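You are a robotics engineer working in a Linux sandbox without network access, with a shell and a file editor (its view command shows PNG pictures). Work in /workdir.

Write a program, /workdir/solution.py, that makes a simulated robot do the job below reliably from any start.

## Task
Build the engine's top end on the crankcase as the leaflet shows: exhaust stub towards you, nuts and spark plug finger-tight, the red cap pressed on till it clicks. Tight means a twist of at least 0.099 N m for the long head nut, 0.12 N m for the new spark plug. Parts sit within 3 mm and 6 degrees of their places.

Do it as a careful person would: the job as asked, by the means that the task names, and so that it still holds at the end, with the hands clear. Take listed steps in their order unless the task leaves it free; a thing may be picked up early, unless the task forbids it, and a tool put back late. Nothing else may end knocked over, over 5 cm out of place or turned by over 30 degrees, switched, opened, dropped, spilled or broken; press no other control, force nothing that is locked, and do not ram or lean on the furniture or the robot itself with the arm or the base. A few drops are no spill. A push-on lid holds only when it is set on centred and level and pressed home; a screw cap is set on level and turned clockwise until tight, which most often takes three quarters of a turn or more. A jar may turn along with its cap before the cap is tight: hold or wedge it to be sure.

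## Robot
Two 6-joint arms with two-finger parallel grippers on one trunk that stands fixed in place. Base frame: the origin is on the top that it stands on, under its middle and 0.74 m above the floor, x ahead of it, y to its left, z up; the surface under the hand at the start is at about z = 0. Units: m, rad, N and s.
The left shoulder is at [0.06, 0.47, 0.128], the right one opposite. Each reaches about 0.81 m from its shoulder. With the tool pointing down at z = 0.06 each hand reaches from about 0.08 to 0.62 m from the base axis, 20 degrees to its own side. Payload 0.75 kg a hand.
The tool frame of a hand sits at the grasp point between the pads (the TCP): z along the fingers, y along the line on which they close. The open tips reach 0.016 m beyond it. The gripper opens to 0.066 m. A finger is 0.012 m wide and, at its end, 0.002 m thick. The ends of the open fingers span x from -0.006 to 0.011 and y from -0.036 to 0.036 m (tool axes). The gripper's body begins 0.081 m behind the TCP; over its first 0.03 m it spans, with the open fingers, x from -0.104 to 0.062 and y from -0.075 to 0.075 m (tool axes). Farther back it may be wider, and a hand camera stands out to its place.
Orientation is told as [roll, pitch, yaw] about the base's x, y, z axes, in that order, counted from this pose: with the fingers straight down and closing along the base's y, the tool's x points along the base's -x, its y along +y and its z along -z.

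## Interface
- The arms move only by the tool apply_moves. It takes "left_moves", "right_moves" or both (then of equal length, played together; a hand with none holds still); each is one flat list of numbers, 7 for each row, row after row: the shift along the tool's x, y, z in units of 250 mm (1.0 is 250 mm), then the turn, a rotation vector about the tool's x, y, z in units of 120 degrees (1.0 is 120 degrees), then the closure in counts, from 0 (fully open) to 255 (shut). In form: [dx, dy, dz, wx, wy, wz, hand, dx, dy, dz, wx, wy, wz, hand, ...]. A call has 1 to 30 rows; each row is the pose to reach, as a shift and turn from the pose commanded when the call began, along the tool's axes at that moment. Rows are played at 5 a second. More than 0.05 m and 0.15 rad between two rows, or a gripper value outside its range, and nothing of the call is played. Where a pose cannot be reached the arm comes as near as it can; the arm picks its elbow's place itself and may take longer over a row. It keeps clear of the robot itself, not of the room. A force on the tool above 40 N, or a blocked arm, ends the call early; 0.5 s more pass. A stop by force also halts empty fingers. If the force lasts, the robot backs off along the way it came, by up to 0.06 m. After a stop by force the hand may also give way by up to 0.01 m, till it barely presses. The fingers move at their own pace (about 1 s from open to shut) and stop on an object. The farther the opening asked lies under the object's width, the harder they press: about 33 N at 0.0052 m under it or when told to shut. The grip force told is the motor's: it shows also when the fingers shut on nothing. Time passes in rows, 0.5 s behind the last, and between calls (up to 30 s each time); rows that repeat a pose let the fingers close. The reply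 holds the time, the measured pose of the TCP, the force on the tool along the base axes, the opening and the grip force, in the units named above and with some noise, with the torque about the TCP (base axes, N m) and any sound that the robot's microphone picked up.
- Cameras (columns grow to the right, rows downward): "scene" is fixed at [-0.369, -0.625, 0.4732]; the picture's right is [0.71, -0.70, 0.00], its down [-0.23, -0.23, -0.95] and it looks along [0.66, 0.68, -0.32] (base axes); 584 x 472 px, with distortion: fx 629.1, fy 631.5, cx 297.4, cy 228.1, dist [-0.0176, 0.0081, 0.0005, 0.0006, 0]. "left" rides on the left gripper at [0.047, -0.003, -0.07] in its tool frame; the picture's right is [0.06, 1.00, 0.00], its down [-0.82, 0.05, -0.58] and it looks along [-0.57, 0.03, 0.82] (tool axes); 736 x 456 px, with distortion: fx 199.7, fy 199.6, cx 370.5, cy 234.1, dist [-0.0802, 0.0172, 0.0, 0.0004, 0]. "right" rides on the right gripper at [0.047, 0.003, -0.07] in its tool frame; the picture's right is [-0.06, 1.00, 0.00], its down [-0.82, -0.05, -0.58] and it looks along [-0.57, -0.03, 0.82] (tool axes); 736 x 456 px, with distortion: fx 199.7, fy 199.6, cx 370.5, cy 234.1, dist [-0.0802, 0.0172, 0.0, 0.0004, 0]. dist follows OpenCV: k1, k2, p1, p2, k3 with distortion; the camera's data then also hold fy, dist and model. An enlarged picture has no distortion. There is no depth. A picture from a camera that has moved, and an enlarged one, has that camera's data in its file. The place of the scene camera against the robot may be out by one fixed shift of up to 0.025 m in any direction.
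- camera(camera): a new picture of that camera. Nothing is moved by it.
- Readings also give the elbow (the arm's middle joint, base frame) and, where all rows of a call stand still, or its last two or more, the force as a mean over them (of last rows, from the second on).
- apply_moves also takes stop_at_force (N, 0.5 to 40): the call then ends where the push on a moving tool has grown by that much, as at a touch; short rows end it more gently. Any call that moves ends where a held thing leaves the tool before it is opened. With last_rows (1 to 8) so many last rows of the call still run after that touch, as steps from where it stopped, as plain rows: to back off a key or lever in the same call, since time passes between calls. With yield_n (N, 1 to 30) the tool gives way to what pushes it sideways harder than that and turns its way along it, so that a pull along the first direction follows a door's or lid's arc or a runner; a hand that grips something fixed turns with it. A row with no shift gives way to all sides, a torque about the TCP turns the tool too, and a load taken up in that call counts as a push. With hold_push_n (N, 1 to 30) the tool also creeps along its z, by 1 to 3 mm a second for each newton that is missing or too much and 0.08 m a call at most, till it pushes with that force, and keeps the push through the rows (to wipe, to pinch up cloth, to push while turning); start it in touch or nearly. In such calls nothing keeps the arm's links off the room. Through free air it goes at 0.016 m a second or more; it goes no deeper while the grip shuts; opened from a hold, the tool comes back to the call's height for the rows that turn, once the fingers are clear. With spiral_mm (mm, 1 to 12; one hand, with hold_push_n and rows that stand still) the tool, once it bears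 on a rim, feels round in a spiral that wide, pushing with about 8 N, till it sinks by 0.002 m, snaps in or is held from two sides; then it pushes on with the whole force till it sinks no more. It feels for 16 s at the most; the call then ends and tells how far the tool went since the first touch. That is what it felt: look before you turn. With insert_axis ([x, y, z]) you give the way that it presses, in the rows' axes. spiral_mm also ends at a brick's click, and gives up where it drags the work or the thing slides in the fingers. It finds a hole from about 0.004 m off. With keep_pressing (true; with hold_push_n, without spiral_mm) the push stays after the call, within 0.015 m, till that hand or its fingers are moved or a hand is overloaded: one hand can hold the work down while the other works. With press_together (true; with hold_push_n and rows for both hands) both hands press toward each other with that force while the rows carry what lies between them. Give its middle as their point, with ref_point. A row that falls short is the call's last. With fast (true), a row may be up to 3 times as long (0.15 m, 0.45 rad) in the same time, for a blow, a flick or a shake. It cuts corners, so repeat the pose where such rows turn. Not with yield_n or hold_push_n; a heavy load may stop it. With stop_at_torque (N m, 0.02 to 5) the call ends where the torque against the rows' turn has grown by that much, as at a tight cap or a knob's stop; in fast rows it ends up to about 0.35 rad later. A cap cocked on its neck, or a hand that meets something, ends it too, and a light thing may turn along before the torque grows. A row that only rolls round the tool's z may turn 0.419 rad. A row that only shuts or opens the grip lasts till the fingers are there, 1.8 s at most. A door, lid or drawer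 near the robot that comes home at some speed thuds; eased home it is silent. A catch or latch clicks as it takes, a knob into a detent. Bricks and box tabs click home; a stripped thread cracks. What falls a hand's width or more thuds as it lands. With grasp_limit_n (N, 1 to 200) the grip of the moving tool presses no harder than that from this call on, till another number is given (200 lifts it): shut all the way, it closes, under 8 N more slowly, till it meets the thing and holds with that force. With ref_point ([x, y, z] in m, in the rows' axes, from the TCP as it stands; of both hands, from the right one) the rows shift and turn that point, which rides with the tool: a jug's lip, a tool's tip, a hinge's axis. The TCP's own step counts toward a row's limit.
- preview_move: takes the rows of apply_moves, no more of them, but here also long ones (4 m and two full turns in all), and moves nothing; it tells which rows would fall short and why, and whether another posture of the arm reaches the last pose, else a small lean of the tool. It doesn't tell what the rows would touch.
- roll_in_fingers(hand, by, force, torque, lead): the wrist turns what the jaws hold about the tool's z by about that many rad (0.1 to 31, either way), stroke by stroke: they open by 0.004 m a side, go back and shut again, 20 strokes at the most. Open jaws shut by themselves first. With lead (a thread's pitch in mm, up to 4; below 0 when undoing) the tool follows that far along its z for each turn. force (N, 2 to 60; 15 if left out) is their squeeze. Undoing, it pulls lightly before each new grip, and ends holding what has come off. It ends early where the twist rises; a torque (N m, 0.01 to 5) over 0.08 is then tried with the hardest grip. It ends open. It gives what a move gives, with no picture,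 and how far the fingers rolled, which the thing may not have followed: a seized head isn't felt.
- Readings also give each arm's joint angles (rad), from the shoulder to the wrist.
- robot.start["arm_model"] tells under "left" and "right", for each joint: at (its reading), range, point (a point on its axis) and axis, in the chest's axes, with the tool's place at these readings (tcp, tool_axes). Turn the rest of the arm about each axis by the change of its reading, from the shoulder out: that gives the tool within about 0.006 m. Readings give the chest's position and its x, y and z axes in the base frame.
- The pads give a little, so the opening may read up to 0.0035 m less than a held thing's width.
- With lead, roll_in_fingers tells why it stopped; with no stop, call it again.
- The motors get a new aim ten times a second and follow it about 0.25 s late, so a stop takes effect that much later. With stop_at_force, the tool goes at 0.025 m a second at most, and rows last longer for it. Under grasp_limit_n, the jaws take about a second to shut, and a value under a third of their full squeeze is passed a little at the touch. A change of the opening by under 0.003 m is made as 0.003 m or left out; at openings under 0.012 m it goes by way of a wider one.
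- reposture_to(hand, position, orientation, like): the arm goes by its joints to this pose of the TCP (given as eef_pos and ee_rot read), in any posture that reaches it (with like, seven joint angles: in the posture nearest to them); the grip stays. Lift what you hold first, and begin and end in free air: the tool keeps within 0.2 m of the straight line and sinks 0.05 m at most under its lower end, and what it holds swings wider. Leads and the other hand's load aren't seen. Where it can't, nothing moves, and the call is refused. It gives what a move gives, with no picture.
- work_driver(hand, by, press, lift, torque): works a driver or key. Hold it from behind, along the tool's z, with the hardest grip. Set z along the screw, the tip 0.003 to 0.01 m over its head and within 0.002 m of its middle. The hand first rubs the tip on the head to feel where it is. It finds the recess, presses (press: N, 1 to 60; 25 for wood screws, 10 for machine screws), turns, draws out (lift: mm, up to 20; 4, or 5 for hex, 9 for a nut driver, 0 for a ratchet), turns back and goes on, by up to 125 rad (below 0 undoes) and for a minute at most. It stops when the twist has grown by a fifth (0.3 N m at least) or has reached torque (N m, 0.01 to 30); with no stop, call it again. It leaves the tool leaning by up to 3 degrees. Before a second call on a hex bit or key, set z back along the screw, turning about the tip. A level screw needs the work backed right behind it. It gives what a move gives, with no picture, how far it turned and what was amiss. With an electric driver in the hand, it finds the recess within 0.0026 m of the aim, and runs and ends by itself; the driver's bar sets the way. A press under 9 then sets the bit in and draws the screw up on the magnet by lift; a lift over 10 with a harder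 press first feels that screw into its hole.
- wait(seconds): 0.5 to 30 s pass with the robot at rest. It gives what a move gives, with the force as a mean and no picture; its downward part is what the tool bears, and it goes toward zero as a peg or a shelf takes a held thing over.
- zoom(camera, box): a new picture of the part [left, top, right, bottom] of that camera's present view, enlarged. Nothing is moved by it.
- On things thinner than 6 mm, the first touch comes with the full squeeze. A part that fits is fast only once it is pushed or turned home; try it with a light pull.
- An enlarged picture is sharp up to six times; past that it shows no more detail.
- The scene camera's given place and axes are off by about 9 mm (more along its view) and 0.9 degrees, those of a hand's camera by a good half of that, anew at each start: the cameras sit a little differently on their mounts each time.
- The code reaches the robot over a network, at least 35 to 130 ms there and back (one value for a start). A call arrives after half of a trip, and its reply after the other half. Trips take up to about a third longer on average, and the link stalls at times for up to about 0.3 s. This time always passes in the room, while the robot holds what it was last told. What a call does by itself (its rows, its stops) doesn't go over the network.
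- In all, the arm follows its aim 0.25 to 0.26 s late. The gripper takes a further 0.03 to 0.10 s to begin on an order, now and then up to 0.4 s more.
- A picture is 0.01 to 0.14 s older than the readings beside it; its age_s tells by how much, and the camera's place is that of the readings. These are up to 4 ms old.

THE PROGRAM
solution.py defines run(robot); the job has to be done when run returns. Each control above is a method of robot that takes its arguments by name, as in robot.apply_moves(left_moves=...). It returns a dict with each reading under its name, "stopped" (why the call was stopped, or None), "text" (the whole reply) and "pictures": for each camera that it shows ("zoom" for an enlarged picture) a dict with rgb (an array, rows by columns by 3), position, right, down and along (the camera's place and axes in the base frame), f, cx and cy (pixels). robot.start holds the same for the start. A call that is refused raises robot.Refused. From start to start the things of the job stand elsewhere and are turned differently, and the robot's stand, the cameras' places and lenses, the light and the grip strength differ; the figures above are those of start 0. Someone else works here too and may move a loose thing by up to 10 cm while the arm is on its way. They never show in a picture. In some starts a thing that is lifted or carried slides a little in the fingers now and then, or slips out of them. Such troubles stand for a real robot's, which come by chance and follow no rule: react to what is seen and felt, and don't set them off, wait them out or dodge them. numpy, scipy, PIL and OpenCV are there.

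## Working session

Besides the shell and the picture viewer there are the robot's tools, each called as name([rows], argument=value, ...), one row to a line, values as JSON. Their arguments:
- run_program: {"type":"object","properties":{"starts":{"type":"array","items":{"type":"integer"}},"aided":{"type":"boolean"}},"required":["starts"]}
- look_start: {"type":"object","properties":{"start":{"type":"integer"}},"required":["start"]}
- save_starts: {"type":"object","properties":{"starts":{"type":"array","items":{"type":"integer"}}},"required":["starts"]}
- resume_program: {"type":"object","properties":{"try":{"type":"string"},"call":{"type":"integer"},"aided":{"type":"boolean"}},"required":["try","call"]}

Start 0 reads:
t: 0.0
left_eef_pos: [0.2843, 0.0603, 0.2911]
left_ee_rot: [0.012, 0.007, -0.002]
left_ft_force: [0.1, -0.7, 0.8]
left_wrist_torque: [0.0, 0.0, 0.0]
left_opening: 0.0661
left_finger_force: 0.1
left_joint angles: [1.07, 0.518, 0.0, 0.597, 0.0, 2.04, 1.068]
left_elbow: [0.1559, 0.2939, 0.3591]
right_eef_pos: [0.2836, -0.2121, 0.2929]
right_ee_rot: [-0.009, 0.007, 0.002]
right_ft_force: [0.5, 0.7, 0.6]
right_wrist_torque: [0.02, -0.01, 0.04]
right_opening: 0.0661
right_finger_force: 0.0
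right_joint angles: [0.857, -0.031, 0.0, 1.391, 0.0, 1.794, 0.853]
right_elbow: [0.0931, -0.4321, 0.43]
chest position: [-0.0, 0.0, 0.1279]
chest axes: [[1.0, 0.0004, 0.0], [-0.0004, 1.0, 0.0], [0.0, 0.0, 1.0]]
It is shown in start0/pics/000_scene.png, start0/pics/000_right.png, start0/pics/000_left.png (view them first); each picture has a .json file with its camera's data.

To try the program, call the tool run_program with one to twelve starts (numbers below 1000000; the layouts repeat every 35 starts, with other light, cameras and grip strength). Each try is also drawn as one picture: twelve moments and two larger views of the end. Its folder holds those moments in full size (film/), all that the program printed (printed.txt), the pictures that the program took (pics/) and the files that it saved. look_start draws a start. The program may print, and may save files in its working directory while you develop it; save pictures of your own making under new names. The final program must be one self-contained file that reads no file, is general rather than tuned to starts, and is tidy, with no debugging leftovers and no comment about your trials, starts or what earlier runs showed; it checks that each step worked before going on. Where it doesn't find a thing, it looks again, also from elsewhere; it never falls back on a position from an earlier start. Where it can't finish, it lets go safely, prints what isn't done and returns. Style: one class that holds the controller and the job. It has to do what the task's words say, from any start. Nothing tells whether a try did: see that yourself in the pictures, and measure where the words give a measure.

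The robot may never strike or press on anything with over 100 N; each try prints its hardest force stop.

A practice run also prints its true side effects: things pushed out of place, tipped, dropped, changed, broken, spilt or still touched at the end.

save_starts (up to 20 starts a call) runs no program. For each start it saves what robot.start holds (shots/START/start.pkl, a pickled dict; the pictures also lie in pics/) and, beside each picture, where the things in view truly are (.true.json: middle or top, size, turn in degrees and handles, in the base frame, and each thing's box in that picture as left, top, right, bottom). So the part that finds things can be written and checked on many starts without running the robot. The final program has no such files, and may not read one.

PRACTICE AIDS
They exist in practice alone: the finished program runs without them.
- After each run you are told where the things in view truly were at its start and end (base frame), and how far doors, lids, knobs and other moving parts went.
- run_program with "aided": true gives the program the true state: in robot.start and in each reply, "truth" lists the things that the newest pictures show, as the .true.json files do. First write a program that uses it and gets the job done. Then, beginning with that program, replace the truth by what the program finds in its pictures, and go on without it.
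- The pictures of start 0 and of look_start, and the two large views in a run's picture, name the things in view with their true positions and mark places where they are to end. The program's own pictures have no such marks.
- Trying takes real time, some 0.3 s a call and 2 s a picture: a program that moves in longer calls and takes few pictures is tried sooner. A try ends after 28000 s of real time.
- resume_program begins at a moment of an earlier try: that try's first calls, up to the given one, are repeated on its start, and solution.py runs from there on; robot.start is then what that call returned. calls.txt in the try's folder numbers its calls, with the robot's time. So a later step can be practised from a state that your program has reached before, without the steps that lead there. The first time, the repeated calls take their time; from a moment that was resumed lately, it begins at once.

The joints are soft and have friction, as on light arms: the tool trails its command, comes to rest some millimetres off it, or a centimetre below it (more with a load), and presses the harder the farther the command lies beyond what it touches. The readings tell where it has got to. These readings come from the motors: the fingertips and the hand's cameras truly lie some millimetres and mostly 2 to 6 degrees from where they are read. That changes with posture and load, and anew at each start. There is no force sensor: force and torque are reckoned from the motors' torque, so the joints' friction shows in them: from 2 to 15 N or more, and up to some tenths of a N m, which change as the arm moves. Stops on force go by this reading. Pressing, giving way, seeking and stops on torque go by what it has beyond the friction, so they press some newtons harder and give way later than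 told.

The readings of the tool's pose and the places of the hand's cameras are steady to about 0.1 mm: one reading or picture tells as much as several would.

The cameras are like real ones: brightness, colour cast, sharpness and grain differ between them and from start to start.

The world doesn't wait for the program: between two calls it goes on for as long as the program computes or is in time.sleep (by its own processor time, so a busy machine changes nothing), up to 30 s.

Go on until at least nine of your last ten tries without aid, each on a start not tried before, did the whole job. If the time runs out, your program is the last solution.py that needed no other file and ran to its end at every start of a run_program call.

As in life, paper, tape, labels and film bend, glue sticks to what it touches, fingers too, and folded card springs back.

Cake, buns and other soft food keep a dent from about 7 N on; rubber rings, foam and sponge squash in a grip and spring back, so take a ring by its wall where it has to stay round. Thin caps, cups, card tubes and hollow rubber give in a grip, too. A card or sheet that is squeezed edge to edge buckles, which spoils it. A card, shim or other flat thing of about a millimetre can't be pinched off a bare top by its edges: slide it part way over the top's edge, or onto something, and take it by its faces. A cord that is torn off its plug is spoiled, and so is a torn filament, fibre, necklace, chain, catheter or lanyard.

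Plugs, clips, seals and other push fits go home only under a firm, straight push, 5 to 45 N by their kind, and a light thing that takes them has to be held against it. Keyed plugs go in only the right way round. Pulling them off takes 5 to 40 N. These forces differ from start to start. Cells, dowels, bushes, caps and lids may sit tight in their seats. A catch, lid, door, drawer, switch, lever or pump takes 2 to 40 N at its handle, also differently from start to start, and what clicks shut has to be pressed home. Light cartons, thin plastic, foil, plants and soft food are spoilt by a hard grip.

```bash
cd /workdir; ls -laR . | head -50; for f in start0/pics/*.json; do echo $f; cat $f; echo; done; nproc; free -g; python3 -c "import cv2,scipy,numpy;print(cv2.__version__,scipy.__version__,numpy.__version__)"; python3 --version
```

```text
.:
total 16
drwxr-xr-x  4 agent agent 4096 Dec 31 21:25 .
drwxr-xr-x 22 root  root  4096 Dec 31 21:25 ..
drwxr-xr-x  2 agent agent 4096 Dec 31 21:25 pics
drwxr-xr-x  3 agent agent 4096 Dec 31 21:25 start0

./pics:
total 8
drwxr-xr-x 2 agent agent 4096 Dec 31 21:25 .
drwxr-xr-x 4 agent agent 4096 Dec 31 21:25 ..

./start0:
total 12
drwxr-xr-x 3 agent agent 4096 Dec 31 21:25 .
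drwxr-xr-x 4 agent agent 4096 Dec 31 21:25 ..
drwxr-xr-x 2 agent agent 4096 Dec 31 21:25 pics

./start0/pics:
total 1348
drwxr-xr-x 2 agent agent   4096 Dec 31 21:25 .
drwxr-xr-x 3 agent agent   4096 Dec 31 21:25 ..
-rw-r--r-- 1 agent agent    270 Jan  1  1970 000_left.json
-rw-r--r-- 1 agent agent 422811 Jan  1  1970 000_left.png
-rw-r--r-- 1 agent agent    276 Jan  1  1970 000_right.json
-rw-r--r-- 1 agent agent 516494 Jan  1  1970 000_right.png
-rw-r--r-- 1 agent agent    274 Jan  1  1970 000_scene.json
-rw-r--r-- 1 agent agent 411173 Jan  1  1970 000_scene.png
start0/pics/000_left.json
{"position": [0.2371, 0.057, 0.361], "right": [-0.0595, 0.9981, 0.013], "down": [0.8193, 0.0414, 0.5719], "along": [0.5703, 0.0447, -0.8202], "f": 199.7, "cx": 370.5, "cy": 234.1, "fy": 199.6, "dist": [-0.0802, 0.0172, 0.0, 0.0004, 0], "model": "radial", "age_s": 0.045}
start0/pics/000_right.json
{"position": [0.2368, -0.2078, 0.3629], "right": [0.0571, 0.9984, -0.0086], "down": [0.8196, -0.0421, 0.5715], "along": [0.5702, -0.0396, -0.8206], "f": 199.7, "cx": 370.5, "cy": 234.1, "fy": 199.6, "dist": [-0.0802, 0.0172, 0.0, 0.0004, 0], "model": "radial", "age_s": 0.035}
start0/pics/000_scene.json
{"position": [-0.369, -0.625, 0.4732], "right": [0.7144, -0.6997, 0.0], "down": [-0.225, -0.2297, -0.9469], "along": [0.6625, 0.6765, -0.3215], "f": 629.1, "cx": 297.4, "cy": 228.1, "fy": 631.5, "dist": [-0.0176, 0.0081, 0.0005, 0.0006, 0], "model": "radial", "age_s": 0.04}
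2
               total        used        free      shared  buff/cache   available
Mem:               3           0           3           0           0           3
Swap:              0           0           0
4.12.0 1.16.1 2.3.5
Python 3.13.15
```

View /workdir/start0/pics/000_scene.png

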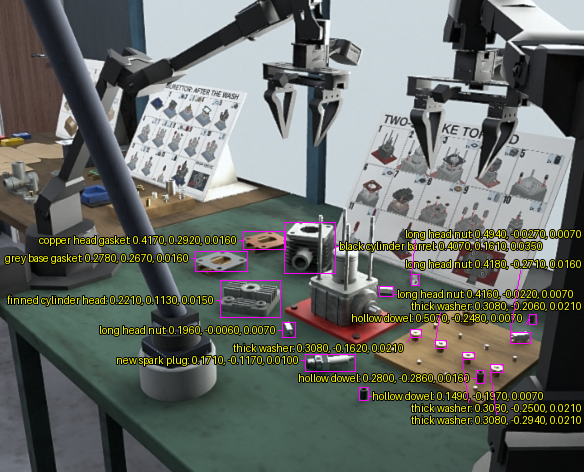

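View /workdir/start0/pics/000_right.png

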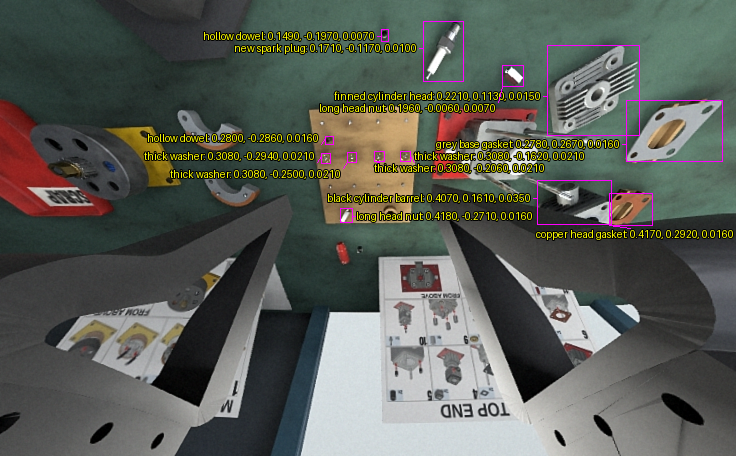

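View /workdir/start0/pics/000_left.png

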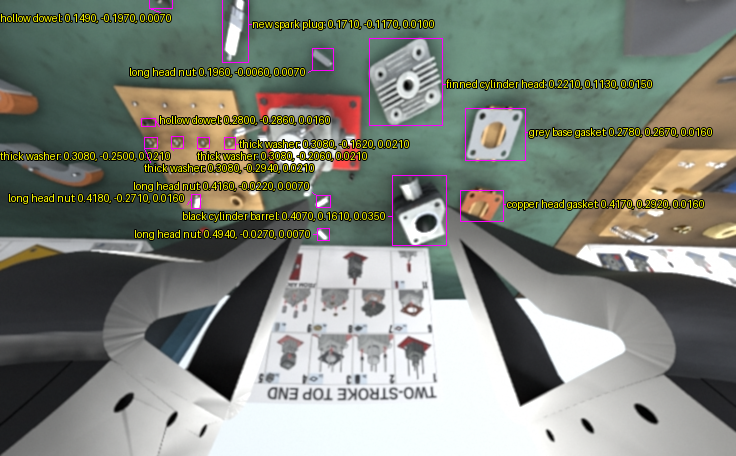

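```bash
cd /workdir; cat > solution.py <<'E'
import pickle
def run(robot):
    s=robot.start
    print(s.keys())
    print(s['text'])
    print(s['arm_model'])
    print(s.get('truth'))
    print([m for m in dir(robot)])
    for box in ([340,90,584,290],[360,100,480,200],[460,110,584,210],[345,170,470,270],[450,190,584,290],[270,200,400,340],[190,210,340,330],[380,270,560,420],[270,310,400,420]):
        r=robot.zoom(camera='scene',box=box)
        print(r['text'])
        print({k:(v if k!='rgb' else v.shape) for k,v in r['pictures']['zoom'].items()})
E
```

```text
(no output)
```

run_program(starts=[0], aided=true)

```text
start 0: the program ran to its end; ended at 1 s after 9 calls; force stops 0; side effects: none; picture: runs/001_start0/film.png
truly, at the start (base frame, m): grey base gasket middle [0.278, 0.267, 0.016], turned -87.0 degrees; copper head gasket middle [0.417, 0.292, 0.016], turned -96.0 degrees; black cylinder barrel middle [0.407, 0.161, 0.035], turned -60.0 degrees; finned cylinder head middle [0.221, 0.113, 0.015], turned 30.0 degrees; hollow dowel middle [0.28, -0.286, 0.016], turned -11.0 degrees; thick washer middle [0.308, -0.162, 0.021], turned -90.0 degrees; hollow dowel middle [0.507, -0.248, 0.007], turned -25.0 degrees; thick washer middle [0.308, -0.206, 0.021], turned -90.0 degrees; hollow dowel middle [0.149, -0.197, 0.007], turned 147.0 degrees; thick washer middle [0.308, -0.25, 0.021], turned -90.0 degrees; thick washer middle [0.308, -0.294, 0.021], turned -90.0 degrees; long head nut middle [0.196, -0.006, 0.007], turned 144.0 degrees; long head nut middle [0.416, -0.022, 0.007], turned -150.0 degrees; long head nut middle [0.418, -0.271, 0.016], turned -54.0 degrees; long head nut middle [0.494, -0.027, 0.007], turned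 122.0 degrees; new spark plug middle [0.171, -0.117, 0.01], turned 60.0 degrees
truly, at the end (base frame, m): grey base gasket middle [0.278, 0.267, 0.016], turned -87.0 degrees; copper head gasket middle [0.417, 0.292, 0.016], turned -96.0 degrees; black cylinder barrel middle [0.407, 0.161, 0.035], turned -60.0 degrees; finned cylinder head middle [0.221, 0.113, 0.015], turned 30.0 degrees; hollow dowel middle [0.28, -0.286, 0.016], turned -11.0 degrees; thick washer middle [0.308, -0.162, 0.021], turned -90.0 degrees; hollow dowel middle [0.507, -0.248, 0.007], turned -25.0 degrees; thick washer middle [0.308, -0.206, 0.021], turned -90.0 degrees; hollow dowel middle [0.149, -0.197, 0.007], turned 147.0 degrees; thick washer middle [0.308, -0.25, 0.021], turned -90.0 degrees; thick washer middle [0.308, -0.294, 0.021], turned -90.0 degrees; long head nut middle [0.196, -0.006, 0.007], turned 144.0 degrees; long head nut middle [0.416, -0.022, 0.007], turned -150.0 degrees; long head nut middle [0.418, -0.271, 0.016], turned -54.0 degrees; long head nut middle [0.494, -0.027, 0.007], turned 122.0 degrees; new spark plug middle [0.171, -0.117, 0.01], turned 60.0 degrees
y': 328.1, 'age_s': 0.03, 'rgb': (475, 584, 3)}
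4.75 times; it has an f, cx and cy of its own
{'position': array([-0.369 , -0.625 ,  0.4732]), 'right': array([ 0.7144, -0.6997,  0.    ]), 'down': array([-0.225 , -0.2297, -0.9469]), 'along': array([ 0.6625,  0.6765, -0.3215]), 'f': 2990.4, 'cx': -291.6, 'cy': 607.8, 'age_s': 0.02, 'rgb': (475, 584, 3)}
4.68 times; it has an f, cx and cy of its own
{'position': array([-0.369 , -0.625 ,  0.4732]), 'right': array([ 0.7144, -0.6997,  0.    ]), 'down': array([-0.225 , -0.2297, -0.9469]), 'along': array([ 0.6625,  0.6765, -0.3215]), 'f': 2945.3, 'cx': -761.9, 'cy': 556.1, 'age_s': 0.031, 'rgb': (475, 584, 3)}
4.67 times; it has an f, cx and cy of its own
{'position': array([-0.369 , -0.625 ,  0.4732]), 'right': array([ 0.7144, -0.6997,  0.    ]), 'down': array([-0.225 , -0.2297, -0.9469]), 'along': array([ 0.6625,  0.6765, -0.3215]), 'f': 2935.6, 'cx': -222.2, 'cy': 275.2, 'age_s': 0.031, 'rgb': (475, 584, 3)}
4.34 times; it has an f, cx and cy of its own
{'position': array([-0.369 , -0.625 ,  0.4732]), 'right': array([ 0.7144, -0.6997,  0.    ]), 'down': array([-0.225 , -0.2297, -0.9469]), 'along': array([ 0.6625,  0.6765, -0.3215]), 'f': 2729.8, 'cx': -662.8, 'cy': 186.2, 'age_s': 0.031, 'rgb': (475, 584, 3)}
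3.41 times; it has an f, cx and cy of its own
{'position': array([-0.369 , -0.625 ,  0.4732]), 'right': array([ 0.7144, -0.6997,  0.    ]), 'down': array([-0.225 , -0.2297, -0.9469]), 'along': array([ 0.6625,  0.6765, -0.3215]), 'f': 2142.1, 'cx': 163.8, 'cy': 95.2, 'age_s': 0.045, 'rgb': (475, 584, 3)}
3.89 times; it has an f, cx and cy of its own
{'position': array([-0.369 , -0.625 ,  0.4732]), 'right': array([ 0.7144, -0.6997,  0.    ]), 'down': array([-0.225 , -0.2297, -0.9469]), 'along': array([ 0.6625,  0.6765, -0.3215]), 'f': 2446.9, 'cx': 418.1, 'cy': 74.9, 'age_s': 0.045, 'rgb': (475, 584, 3)}
3.17 times; it has an f, cx and cy of its own
{'position': array([-0.369 , -0.625 ,  0.4732]), 'right': array([ 0.7144, -0.6997,  0.    ]), 'down': array([-0.225 , -0.2297, -0.9469]), 'along': array([ 0.6625,  0.6765, -0.3215]), 'f': 1992.0, 'cx': -255.8, 'cy': -132.2, 'age_s': 0.036, 'rgb': (475, 584, 3)}
4.33 times; it has an f, cx and cy of its own
{'position': array([-0.369 , -0.625 ,  0.4732]), 'right': array([ 0.7144, -0.6997,  0.    ]), 'down': array([-0.225 , -0.2297, -0.9469]), 'along': array([ 0.6625,  0.6765, -0.3215]), 'f': 2722.1, 'cx': 129.1, 'cy': -353.2, 'age_s': 0.036, 'rgb': (475, 584, 3)}
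```

save_starts(starts=[0,1,2,3,4,5,6,7,8,9,10,11,12,13,14,15,16,17,18,19])

```text
shots/0: start.pkl, pics/000_scene.true.json, pics/000_right.true.json, pics/000_left.true.json
shots/1: start.pkl, pics/000_scene.true.json, pics/000_right.true.json, pics/000_left.true.json
shots/2: start.pkl, pics/000_scene.true.json, pics/000_right.true.json, pics/000_left.true.json
shots/3: start.pkl, pics/000_scene.true.json, pics/000_right.true.json, pics/000_left.true.json
shots/4: start.pkl, pics/000_scene.true.json, pics/000_right.true.json, pics/000_left.true.json
shots/5: start.pkl, pics/000_scene.true.json, pics/000_right.true.json, pics/000_left.true.json
shots/6: start.pkl, pics/000_scene.true.json, pics/000_right.true.json, pics/000_left.true.json
shots/7: start.pkl, pics/000_scene.true.json, pics/000_right.true.json, pics/000_left.true.json
shots/8: start.pkl, pics/000_scene.true.json, pics/000_right.true.json, pics/000_left.true.json
shots/9: start.pkl, pics/000_scene.true.json, pics/000_right.true.json, pics/000_left.true.json
shots/10: start.pkl, pics/000_scene.true.json, pics/000_right.true.json, pics/000_left.true.json
shots/11: start.pkl, pics/000_scene.true.json, pics/000_right.true.json, pics/000_left.true.json
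shots/12: start.pkl, pics/000_scene.true.json, pics/000_right.true.json, pics/000_left.true.json
shots/13: start.pkl, pics/000_scene.true.json, pics/000_right.true.json, pics/000_left.true.json
shots/14: start.pkl, pics/000_scene.true.json, pics/000_right.true.json, pics/000_left.true.json
shots/15: start.pkl, pics/000_scene.true.json, pics/000_right.true.json, pics/000_left.true.json
shots/16: start.pkl, pics/000_scene.true.json, pics/000_right.true.json, pics/000_left.true.json
shots/17: start.pkl, pics/000_scene.true.json, pics/000_right.true.json, pics/000_left.true.json
shots/18: start.pkl, pics/000_scene.true.json, pics/000_right.true.json, pics/000_left.true.json
shots/19: start.pkl, pics/000_scene.true.json, pics/000_right.true.json, pics/000_left.true.json
```

```bash
cd /workdir; ls -R runs/001_start0 | head -80; cat runs/001_start0/printed.txt | cut -c1-6000 | head -60; cat runs/001_start0/calls.txt; cat shots/0/pics/000_scene.true.json; du -sh runs shots; df -h .
```

```text
runs/001_start0:
calls.txt
film
film.png
pics
printed.txt
solution.py

runs/001_start0/film:
00_0s.png
01_0s.png
02_0s.png
03_0s.png
04_0s.png
05_0s.png
06_1s.png
07_1s.png
08_1s.png
09_1s.png
10_1s.png
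11_1s.png

runs/001_start0/pics:
000_left.json
000_left.png
000_right.json
000_right.png
000_scene.json
000_scene.png
001_zoom.json
001_zoom.png
002_zoom.json
002_zoom.png
003_zoom.json
003_zoom.png
004_zoom.json
004_zoom.png
005_zoom.json
005_zoom.png
006_zoom.json
006_zoom.png
007_zoom.json
007_zoom.png
008_zoom.json
008_zoom.png
009_zoom.json
009_zoom.png
dict_keys(['stopped', 'text', 't', 'left_eef_pos', 'left_ee_rot', 'left_ft_force', 'left_wrist_torque', 'left_opening', 'left_finger_force', 'left_joint angles', 'left_elbow', 'right_eef_pos', 'right_ee_rot', 'right_ft_force', 'right_wrist_torque', 'right_opening', 'right_finger_force', 'right_joint angles', 'right_elbow', 'chest position', 'chest axes', 'truth', 'pictures', 'arm_model'])
t: 0.0
left_eef_pos: [0.2843, 0.0603, 0.2911]
left_ee_rot: [0.012, 0.007, -0.002]
left_ft_force: [0.1, -0.7, 0.8]
left_wrist_torque: [0.0, 0.0, 0.0]
left_opening: 0.0661
left_finger_force: 0.1
left_joint angles: [1.07, 0.518, 0.0, 0.597, 0.0, 2.04, 1.068]
left_elbow: [0.1559, 0.2939, 0.3591]
right_eef_pos: [0.2836, -0.2121, 0.2929]
right_ee_rot: [-0.009, 0.007, 0.002]
right_ft_force: [0.5, 0.7, 0.6]
right_wrist_torque: [0.02, -0.01, 0.04]
right_opening: 0.0661
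right_finger_force: 0.0
right_joint angles: [0.857, -0.031, 0.0, 1.391, 0.0, 1.794, 0.853]
right_elbow: [0.0931, -0.4321, 0.43]
chest position: [-0.0, 0.0, 0.1279]
chest axes: [[1.0, 0.0004, 0.0], [-0.0004, 1.0, 0.0], [0.0, 0.0, 1.0]]
{'left': {'at': [1.07006, 0.51906, 0.0, 0.59673, 0.00017, 2.04012, 1.06797], 'range': [[-3.05433, 3.05433], [-1.81514, 1.22173], [0.0, 0.0], [0.03491, 3.10669], [-3.05433, 3.05433], [-1.8326, 2.19911], [-3.05433, 3.05433]], 'point': [[0.06, 0.47, -0.048], [0.06, 0.47, 0.0], [0.06, 0.47, 0.0], [0.1563, 0.2941, 0.231], [0.2425, 0.1365, 0.3189], [0.2856, 0.0577, 0.3628], [0.2849, 0.059, 0.2581]], 'axis': [[0.0, 0.0, -1.0], [0.8773, 0.48, 0.0], [0.0, 0.0, 0.0], [0.8773, 0.48, 0.0], [-0.4312, 0.788, -0.4395], [0.8773, 0.4799, -0.0001], [0.0069, -0.0124, 0.9999]], 'slides': [False, False, False, False, False, False, False], 'tcp': [0.2843, 0.0602, 0.1631], 'tool_axes': [[-1.0, 0.0014, 0.0062], [0.0015, 0.9999, 0.0124], [-0.0061, 0.0124, -0.9999]]}, 'right': {'at': [0.85643, -0.03089, 0.0, 1.3905, -0.00035, 1.79333, 0.85399], 'range': [[-3.05433, 3.05433], [-1.81514, 1.22173], [0.0, 0.0], [0.03491, 3.10669], [-3.05433, 3.05433], [-1.8326, 2.19911], [-3.05433, 3.05433]], 'point': [[0.06, -0.47, -0.048], [0.06, -0.47, 0.0], [0.06, -0.47, 0.0], [0.0929, -0.432, 0.3017], [0.221, -0.2843, 0.3437], [0.2851, -0.2104, 0.3647], [0.2843, -0.2114, 0.2599]], 'axis': [[0.0, 0.0, 1.0], [-0.7555, 0.6552, 0.0], [0.0, 0.0, 0.0], [-0.7555, 0.6552, 0.0], [0.6406, 0.7387, 0.2097], [-0.7554, 0.6552, -0.0004], [-0.0071, -0.0088, -0.9999]], 'slides': [False, False, False, False, False, False, False], 'tcp': [0.2838, -0.2122, 0.1649], 'tool_axes': [[-1.0, -0.0014, 0.0063], [-0.0015, 1.0, -0.0088], [-0.0063, -0.0088, -0.9999]]}}
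[{'name': 'grey base gasket', 'centre': [0.278, 0.267, 0.016], 'size': [0.076, 0.076, 0.002], 'yaw': -87.0, 'tilt': 0, 'foot_top_z': [0.015, 0.017]}, {'name': 'copper head gasket', 'centre': [0.417, 0.292, 0.016], 'size': [0.076, 0.076, 0.002], 'yaw': -96.0, 'tilt': 0, 'foot_top_z': [0.015, 0.017]}, {'name': 'black cylinder barrel', 'centre': [0.407, 0.161, 0.035], 'size': [0.082, 0.112, 0.07], 'yaw': -60.0, 'tilt': 0, 'foot_top_z': [0.0, 0.07]}, {'name': 'finned cylinder head', 'centre': [0.221, 0.113, 0.015], 'size': [0.084, 0.084, 0.03], 'yaw': 30.0, 'tilt': 0, 'foot_top_z': [0.0, 0.03]}, {'name': 'hollow dowel', 'centre': [0.28, -0.286, 0.016], 'size': [0.01, 0.01, 0.014], 'yaw': -11.0, 'tilt': 0, 'foot_top_z': [0.009, 0.023]}, {'name': 'thick washer', 'centre': [0.308, -0.162, 0.021], 'size': [0.016, 0.016, 0.003], 'yaw': -90.0, 'tilt': 0, 'foot_top_z': [0.019, 0.022]}, {'name': 'hollow dowel', 'centre': [0.507, -0.248, 0.007], 'size': [0.01, 0.01, 0.014], 'yaw': -25.0, 'tilt': 0, 'foot_top_z': [0.0, 0.014]}, {'name': 'thick washer', 'centre': [0.308, -0.206, 0.021], 'size': [0.016, 0.016, 0.003], 'yaw': -90.0, 'tilt': 0, 'foot_top_z': [0.019, 0.022]}, {'name': 'hollow dowel', 'centre': [0.149, -0.197, 0.007], 'size': [0.01, 0.01, 0.014], 'yaw': 147.0, 'tilt': 0, 'foot_top_z': [0.0, 0.014]}, {'name': 'thick washer', 'centre': [0.308, -0.25, 0.021], 'size': [0.016, 0.016, 0.003], 'yaw': -90.0, 'tilt': 0, 'foot_top_z': [0.019, 0.022]}, {'name': 'thick washer', 'centre': [0.308, -0.294, 0.021], 'size': [0.016, 0.016, 0.003], 'yaw': -90.0, 'tilt': 0, 'foot_top_z': [0.019, 0.022]}, {'name': 'long head nut', 'centre': [0.196, -0.006, 0.007], 'size': [0.013, 0.015, 0.024], 'yaw': 144.0, 'tilt': 90, 'foot_top_z': [0.0, 0.013]}, {'name': 'long head nut', 'centre': [0.416, -0.022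, 0.007], 'size': [0.013, 0.015, 0.024], 'yaw': -150.0, 'tilt': 90, 'foot_top_z': [0.0, 0.013]}, {'name': 'long head nut', 'centre': [0.418, -0.271, 0.016], 'size': [0.013, 0.015, 0.024], 'yaw': -54.0, 'tilt': 90, 'foot_top_z': [0.009, 0.022]}, {'name': 'long head nut', 'centre': [0.494, -0.027, 0.007], 'size': [0.013, 0.015, 0.024], 'yaw': 122.0, 'tilt': 90, 'foot_top_z': [0.0, 0.013]}, {'name': 'new spark plug', 'centre': [0.171, -0.117, 0.01], 'size': [0.024, 0.021, 0.069], 'yaw': 60.0, 'tilt': 90, 'foot_top_z': [0.0, 0.021]}]
['Refused', '__class__', '__copy__', '__deepcopy__', '__delattr__', '__dict__', '__dir__', '__doc__', '__eq__', '__firstlineno__', '__format__', '__ge__', '__getattr__', '__getattribute__', '__getstate__', '__gt__', '__hash__', '__init__', '__init_subclass__', '__le__', '__lt__', '__module__', '__ne__', '__new__', '__reduce__', '__reduce_ex__', '__repr__', '__setattr__', '__sizeof__', '__static_attributes__', '__str__', '__subclasshook__', '__weakref__', '_answer', '_n', 'start']
2.38 times; it has an f, cx and cy of its own
{'position': array([-0.369 , -0.625 ,  0.4732]), 'right': array([ 0.7144, -0.6997,  0.    ]), 'down': array([-0.225 , -0.2297, -0.9469]), 'along': array([ 0.6625,  0.6765, -0.3215]), 'f': 1494.6, 'cx': -100.3, 'cy': 328.1, 'age_s': 0.03, 'rgb': (475, 584, 3)}
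4.75 times; it has an f, cx and cy of its own
{'position': array([-0.369 , -0.625 ,  0.4732]), 'right': array([ 0.7144, -0.6997,  0.    ]), 'down': array([-0.225 , -0.2297, -0.9469]), 'along': array([ 0.6625,  0.6765, -0.3215]), 'f': 2990.4, 'cx': -291.6, 'cy': 607.8, 'age_s': 0.02, 'rgb': (475, 584, 3)}
4.68 times; it has an f, cx and cy of its own
{'position': array([-0.369 , -0.625 ,  0.4732]), 'right': array([ 0.7144, -0.6997,  0.    ]), 'down': array([-0.225 , -0.2297, -0.9469]), 'along': array([ 0.6625,  0.6765, -0.3215]), 'f': 2945.3, 'cx': -761.9, 'cy': 556.1, 'age_s': 0.031, 'rgb': (475, 584, 3)}
4.67 times; it has an f, cx and cy of its own
{'position': array([-0.369 , -0.625 ,  0.4732]), 'right': array([ 0.7144, -0.6997,  0.    ]), 'down': array([-0.225 , -0.2297, -0.9469]), 'along': array([ 0.6625,  0.6765, -0.3215]), 'f': 2935.6, 'cx': -222.2, 'cy': 275.2, 'age_s': 0.031, 'rgb': (475, 584, 3)}
4.34 times; it has an f, cx and cy of its own
{'position': array([-0.369 , -0.625 ,  0.4732]), 'right': array([ 0.7144, -0.6997,  0.    ]), 'down': array([-0.225 , -0.2297, -0.9469]), 'along': array([ 0.6625,  0.6765, -0.3215]), 'f': 2729.8, 'cx': -662.8, 'cy': 186.2, 'age_s': 0.031, 'rgb': (475, 584, 3)}
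3.41 times; it has an f, cx and cy of its own
{'position': array([-0.369 , -0.625 ,  0.4732]), 'right': array([ 0.7144, -0.6997,  0.    ]), 'down': array([-0.225 , -0.2297, -0.9469]), 'along': array([ 0.6625,  0.6765, -0.3215]), 'f': 2142.1, 'cx': 163.8, 'cy': 95.2, 'age_s': 0.045, 'rgb': (475, 584, 3)}
3.89 times; it has an f, cx and cy of its own
{'position': array([-0.369 , -0.625 ,  0.4732]), 'right': array([ 0.7144, -0.6997,  0.    ]), 'down': array([-0.225 , -0.2297, -0.9469]), 'along': array([ 0.6625,  0.6765, -0.3215]), 'f': 2446.9, 'cx': 418.1, 'cy': 74.9, 'age_s': 0.045, 'rgb': (475, 584, 3)}
3.17 times; it has an f, cx and cy of its own
{'position': array([-0.369 , -0.625 ,  0.4732]), 'right': array([ 0.7144, -0.6997,  0.    ]), 'down': array([-0.225 , -0.2297, -0.9469]), 'along': array([ 0.6625,  0.6765, -0.3215]), 'f': 1992.0, 'cx': -255.8, 'cy': -132.2, 'age_s': 0.036, 'rgb': (475, 584, 3)}
4.33 times; it has an f, cx and cy of its own
{'position': array([-0.369 , -0.625 ,  0.4732]), 'right': array([ 0.7144, -0.6997,  0.    ]), 'down': array([-0.225 , -0.2297, -0.9469]), 'along': array([ 0.6625,  0.6765, -0.3215]), 'f': 2722.1, 'cx': 129.1, 'cy': -353.2, 'age_s': 0.036, 'rgb': (475, 584, 3)}
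1 0.1 s zoom
2 0.2 s zoom
3 0.3 s zoom
4 0.4 s zoom
5 0.5 s zoom
6 0.6 s zoom
7 0.7 s zoom
8 0.8 s zoom
9 0.9 s zoom
{"time_s": 0.0, "things": [{"name": "grey base gasket", "centre": [0.278, 0.267, 0.016], "size": [0.076, 0.076, 0.002], "yaw": -87.0, "tilt": 0, "foot_top_z": [0.015, 0.017], "box": [195, 251, 247, 271]}, {"name": "copper head gasket", "centre": [0.417, 0.292, 0.016], "size": [0.076, 0.076, 0.002], "yaw": -96.0, "tilt": 0, "foot_top_z": [0.015, 0.017], "box": [243, 231, 285, 249]}, {"name": "black cylinder barrel", "centre": [0.407, 0.161, 0.035], "size": [0.082, 0.112, 0.07], "yaw": -60.0, "tilt": 0, "foot_top_z": [0.0, 0.07], "box": [284, 222, 335, 273]}, {"name": "finned cylinder head", "centre": [0.221, 0.113, 0.015], "size": [0.084, 0.084, 0.03], "yaw": 30.0, "tilt": 0, "foot_top_z": [0.0, 0.03], "box": [220, 280, 280, 317]}, {"name": "hollow dowel", "centre": [0.28, -0.286, 0.016], "size": [0.01, 0.01, 0.014], "yaw": -11.0, "tilt": 0, "foot_top_z": [0.009, 0.023], "box": [476, 370, 484, 383]}, {"name": "thick washer", "centre": [0.308, -0.162, 0.021], "size": [0.016, 0.016, 0.003], "yaw": -90.0, "tilt": 0, "foot_top_z": [0.019, 0.022], "box": [410, 329, 421, 337]}, {"name": "hollow dowel", "centre": [0.507, -0.248, 0.007], "size": [0.01, 0.01, 0.014], "yaw": -25.0, "tilt": 0, "foot_top_z": [0.0, 0.014], "box": [529, 314, 536, 324]}, {"name": "thick washer", "centre": [0.308, -0.206, 0.021], "size": [0.016, 0.016, 0.003], "yaw": -90.0, "tilt": 0, "foot_top_z": [0.019, 0.022], "box": [435, 340, 446, 348]}, {"name": "hollow dowel", "centre": [0.149, -0.197, 0.007], "size": [0.01, 0.01, 0.014], "yaw": 147.0, "tilt": 0, "foot_top_z": [0.0, 0.014], "box": [359, 387, 368, 400]}, {"name": "thick washer", "centre": [0.308, -0.25, 0.021], "size": [0.016, 0.016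, 0.003], "yaw": -90.0, "tilt": 0, "foot_top_z": [0.019, 0.022], "box": [462, 352, 474, 359]}, {"name": "thick washer", "centre": [0.308, -0.294, 0.021], "size": [0.016, 0.016, 0.003], "yaw": -90.0, "tilt": 0, "foot_top_z": [0.019, 0.022], "box": [490, 364, 503, 372]}, {"name": "long head nut", "centre": [0.196, -0.006, 0.007], "size": [0.013, 0.015, 0.024], "yaw": 144.0, "tilt": 90, "foot_top_z": [0.0, 0.013], "box": [282, 322, 295, 337]}, {"name": "long head nut", "centre": [0.416, -0.022, 0.007], "size": [0.013, 0.015, 0.024], "yaw": -150.0, "tilt": 90, "foot_top_z": [0.0, 0.013], "box": [379, 286, 393, 296]}, {"name": "long head nut", "centre": [0.418, -0.271, 0.016], "size": [0.013, 0.015, 0.024], "yaw": -54.0, "tilt": 90, "foot_top_z": [0.009, 0.022], "box": [510, 332, 530, 343]}, {"name": "long head nut", "centre": [0.494, -0.027, 0.007], "size": [0.013, 0.015, 0.024], "yaw": 122.0, "tilt": 90, "foot_top_z": [0.0, 0.013], "box": [411, 274, 419, 285]}, {"name": "new spark plug", "centre": [0.171, -0.117, 0.01], "size": [0.024, 0.021, 0.069], "yaw": 60.0, "tilt": 90, "foot_top_z": [0.0, 0.021], "box": [305, 354, 355, 371]}]}8.3M	runs
81M	shots
Filesystem      Size  Used Avail Use% Mounted on
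/dev/vda        252G  1.4G   80G   2% /
```

View /workdir/runs/001_start0/film.png

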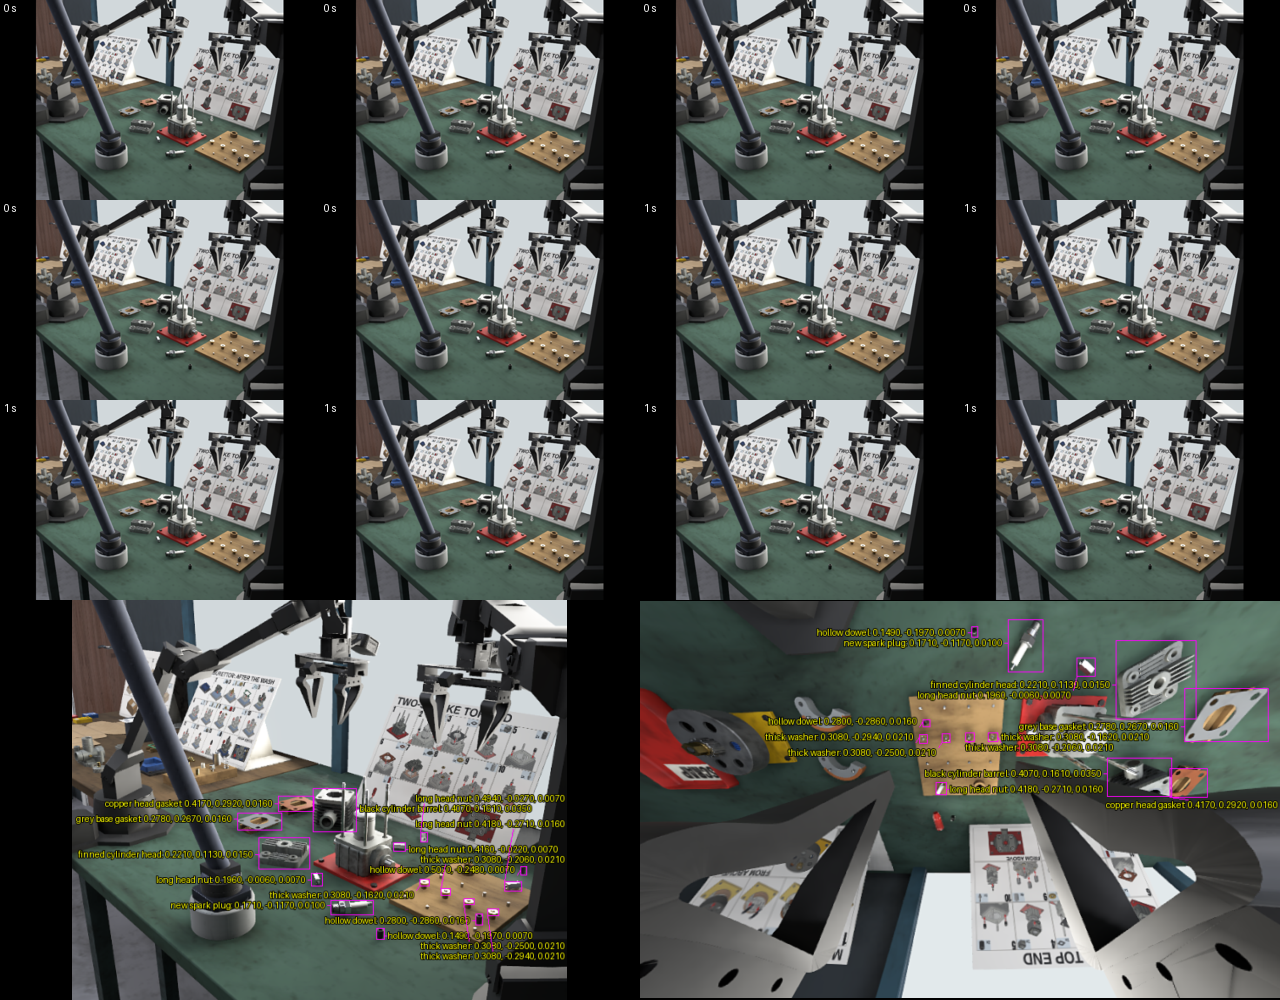

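```bash
cd /workdir; cat > mont.py <<'E'
import sys
from PIL import Image, ImageDraw
def mont(files,out,cols=2,scale=1.0,label=True):
    ims=[Image.open(f).convert('RGB') for f in files]
    ims=[i.resize((int(i.width*scale),int(i.height*scale)),Image.LANCZOS) for i in ims]
    w=max(i.width for i in ims);h=max(i.height for i in ims)
    rows=(len(ims)+cols-1)//cols
    M=Image.new('RGB',(w*cols,h*rows))
    for k,i in enumerate(ims):
        if label:
            d=ImageDraw.Draw(i); t='/'.join(files[k].split('/')[-3::2]); d.rectangle([0,0,6*len(t)+4,12],fill=(0,0,0)); d.text((2,0),t,fill=(255,255,0))
        M.paste(i,((k%cols)*w,(k//cols)*h))
    M.save(out)
if __name__=='__main__':
    mont(sys.argv[4:],sys.argv[1],int(sys.argv[2]),float(sys.argv[3]))
E
mkdir -p v; python3 mont.py v/a.png 2 1.3 runs/001_start0/pics/00[2-5]_zoom.png;  python3 mont.py v/b.png 2 1.3 runs/001_start0/pics/00[6-9]_zoom.png
```

```text
(no output)
```

View /workdir/v/a.png

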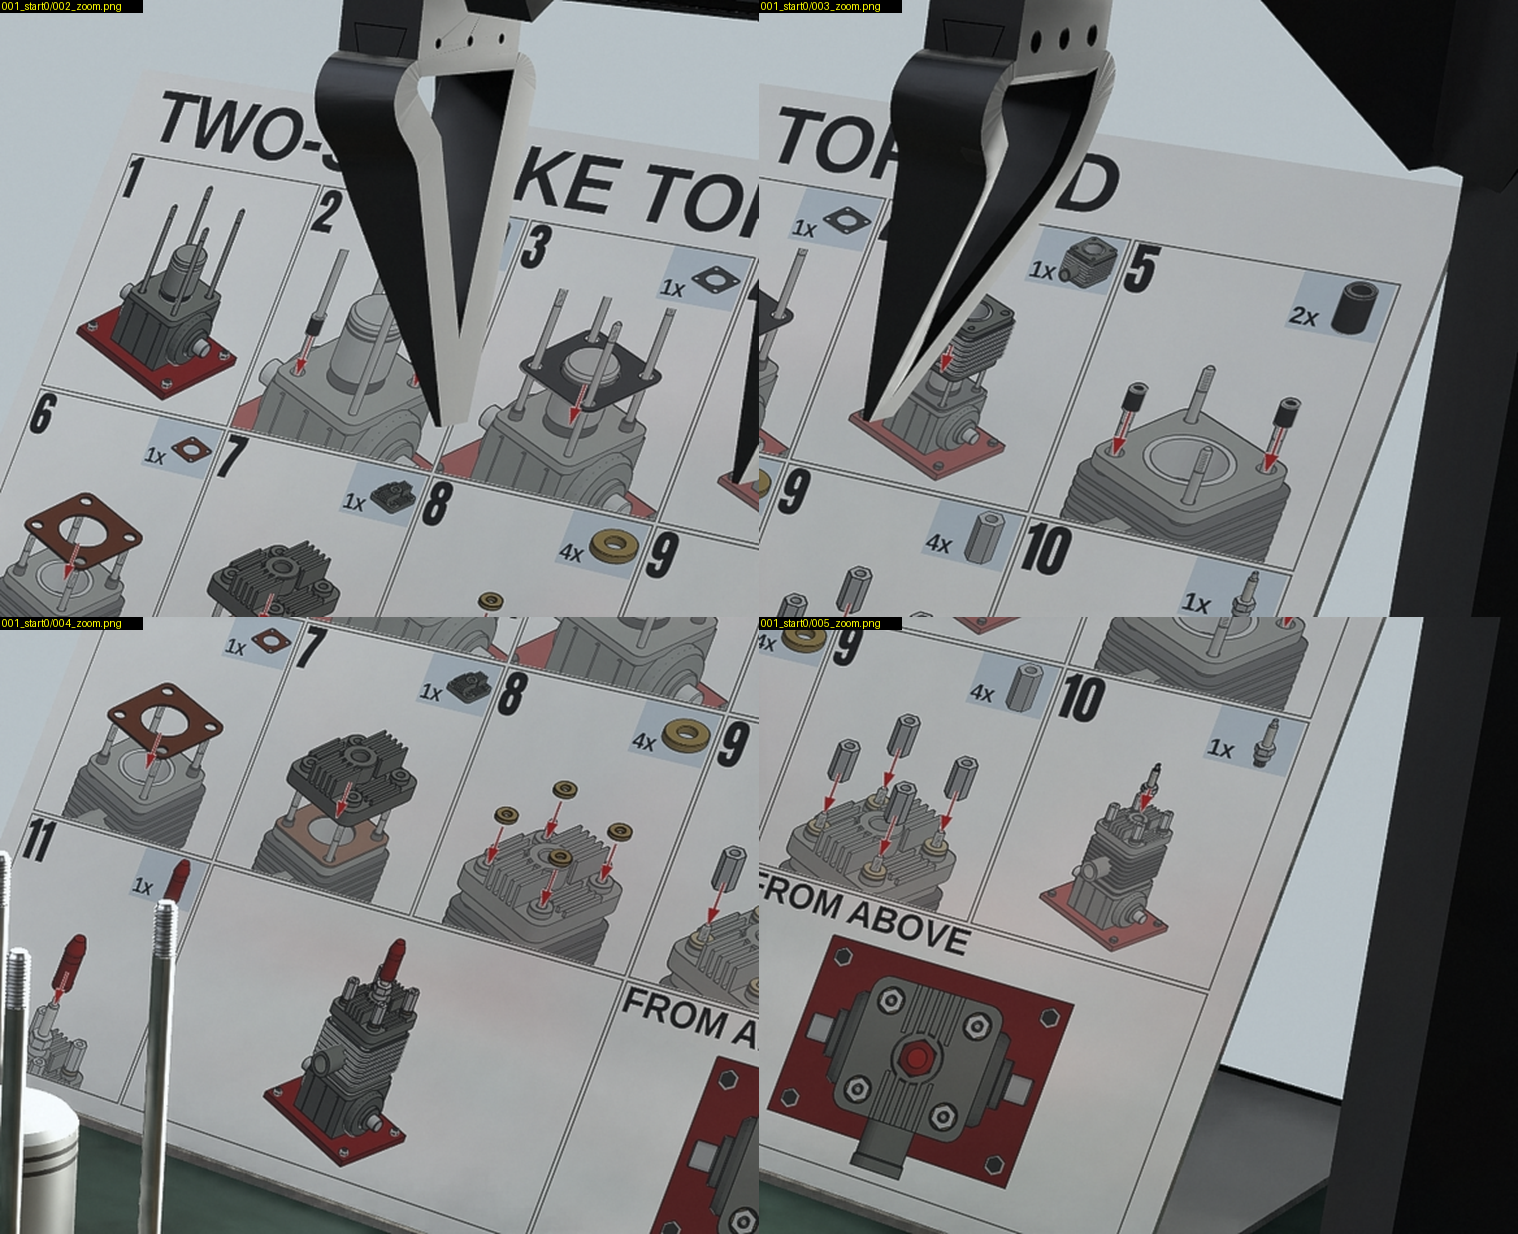

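View /workdir/v/b.png

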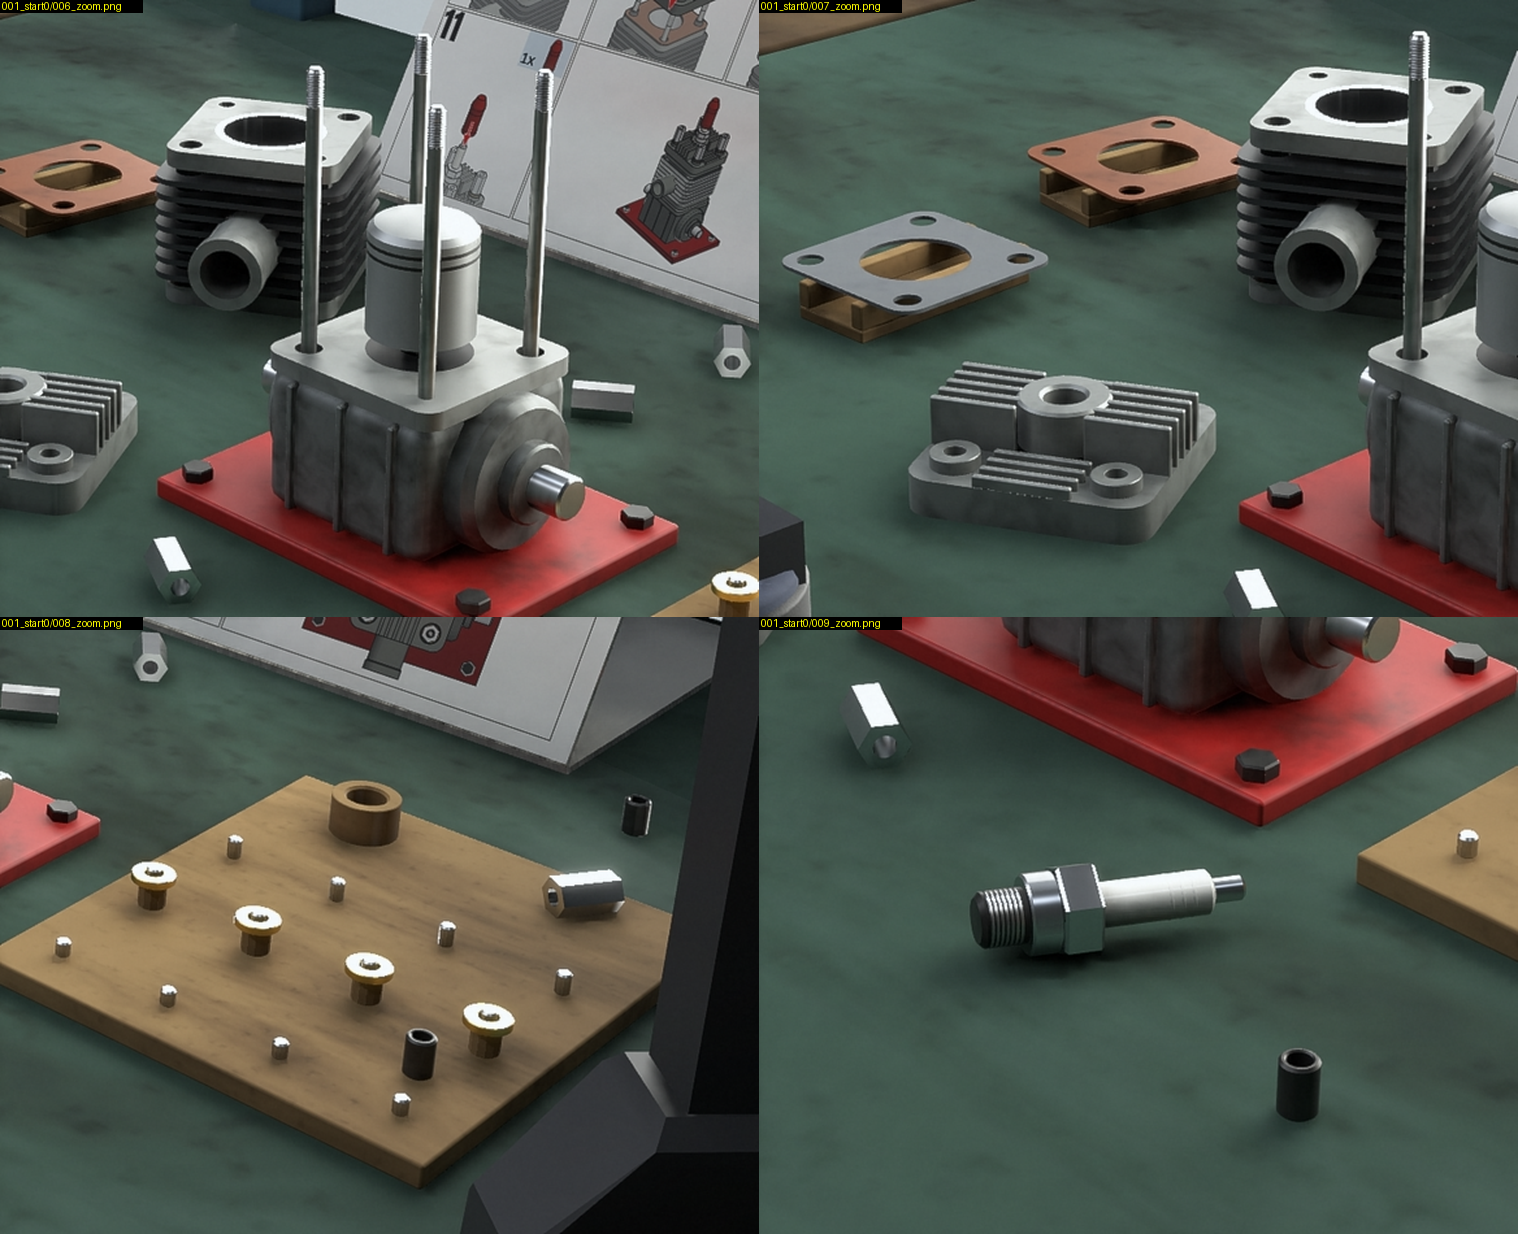

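save_starts(starts=[20,21,22,23,24,25,26,27,28,29,30,31,32,33,34])

```text
shots/20: start.pkl, pics/000_scene.true.json, pics/000_right.true.json, pics/000_left.true.json
shots/21: start.pkl, pics/000_scene.true.json, pics/000_right.true.json, pics/000_left.true.json
shots/22: start.pkl, pics/000_scene.true.json, pics/000_right.true.json, pics/000_left.true.json
shots/23: start.pkl, pics/000_scene.true.json, pics/000_right.true.json, pics/000_left.true.json
shots/24: start.pkl, pics/000_scene.true.json, pics/000_right.true.json, pics/000_left.true.json
shots/25: start.pkl, pics/000_scene.true.json, pics/000_right.true.json, pics/000_left.true.json
shots/26: start.pkl, pics/000_scene.true.json, pics/000_right.true.json, pics/000_left.true.json
shots/27: start.pkl, pics/000_scene.true.json, pics/000_right.true.json, pics/000_left.true.json
shots/28: start.pkl, pics/000_scene.true.json, pics/000_right.true.json, pics/000_left.true.json
shots/29: start.pkl, pics/000_scene.true.json, pics/000_right.true.json, pics/000_left.true.json
shots/30: start.pkl, pics/000_scene.true.json, pics/000_right.true.json, pics/000_left.true.json
shots/31: start.pkl, pics/000_scene.true.json, pics/000_right.true.json, pics/000_left.true.json
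shots/32: start.pkl, pics/000_scene.true.json, pics/000_right.true.json, pics/000_left.true.json
shots/33: start.pkl, pics/000_scene.true.json, pics/000_right.true.json, pics/000_left.true.json
shots/34: start.pkl, pics/000_scene.true.json, pics/000_right.true.json, pics/000_left.true.json
```

```bash
cd /workdir; ls shots/1/pics; python3 mont.py v/a.png 3 1 $(for i in 1 2 3 4 5 6 7 8 9; do echo shots/$i/pics/000_scene.png; done); python3 mont.py v/b.png 2 1 $(for i in 1 2 3 ; do echo shots/$i/pics/000_right.png shots/$i/pics/000_left.png; done)
```

```text
000_left.json
000_left.png
000_left.true.json
000_right.json
000_right.png
000_right.true.json
000_scene.json
000_scene.png
000_scene.true.json
```

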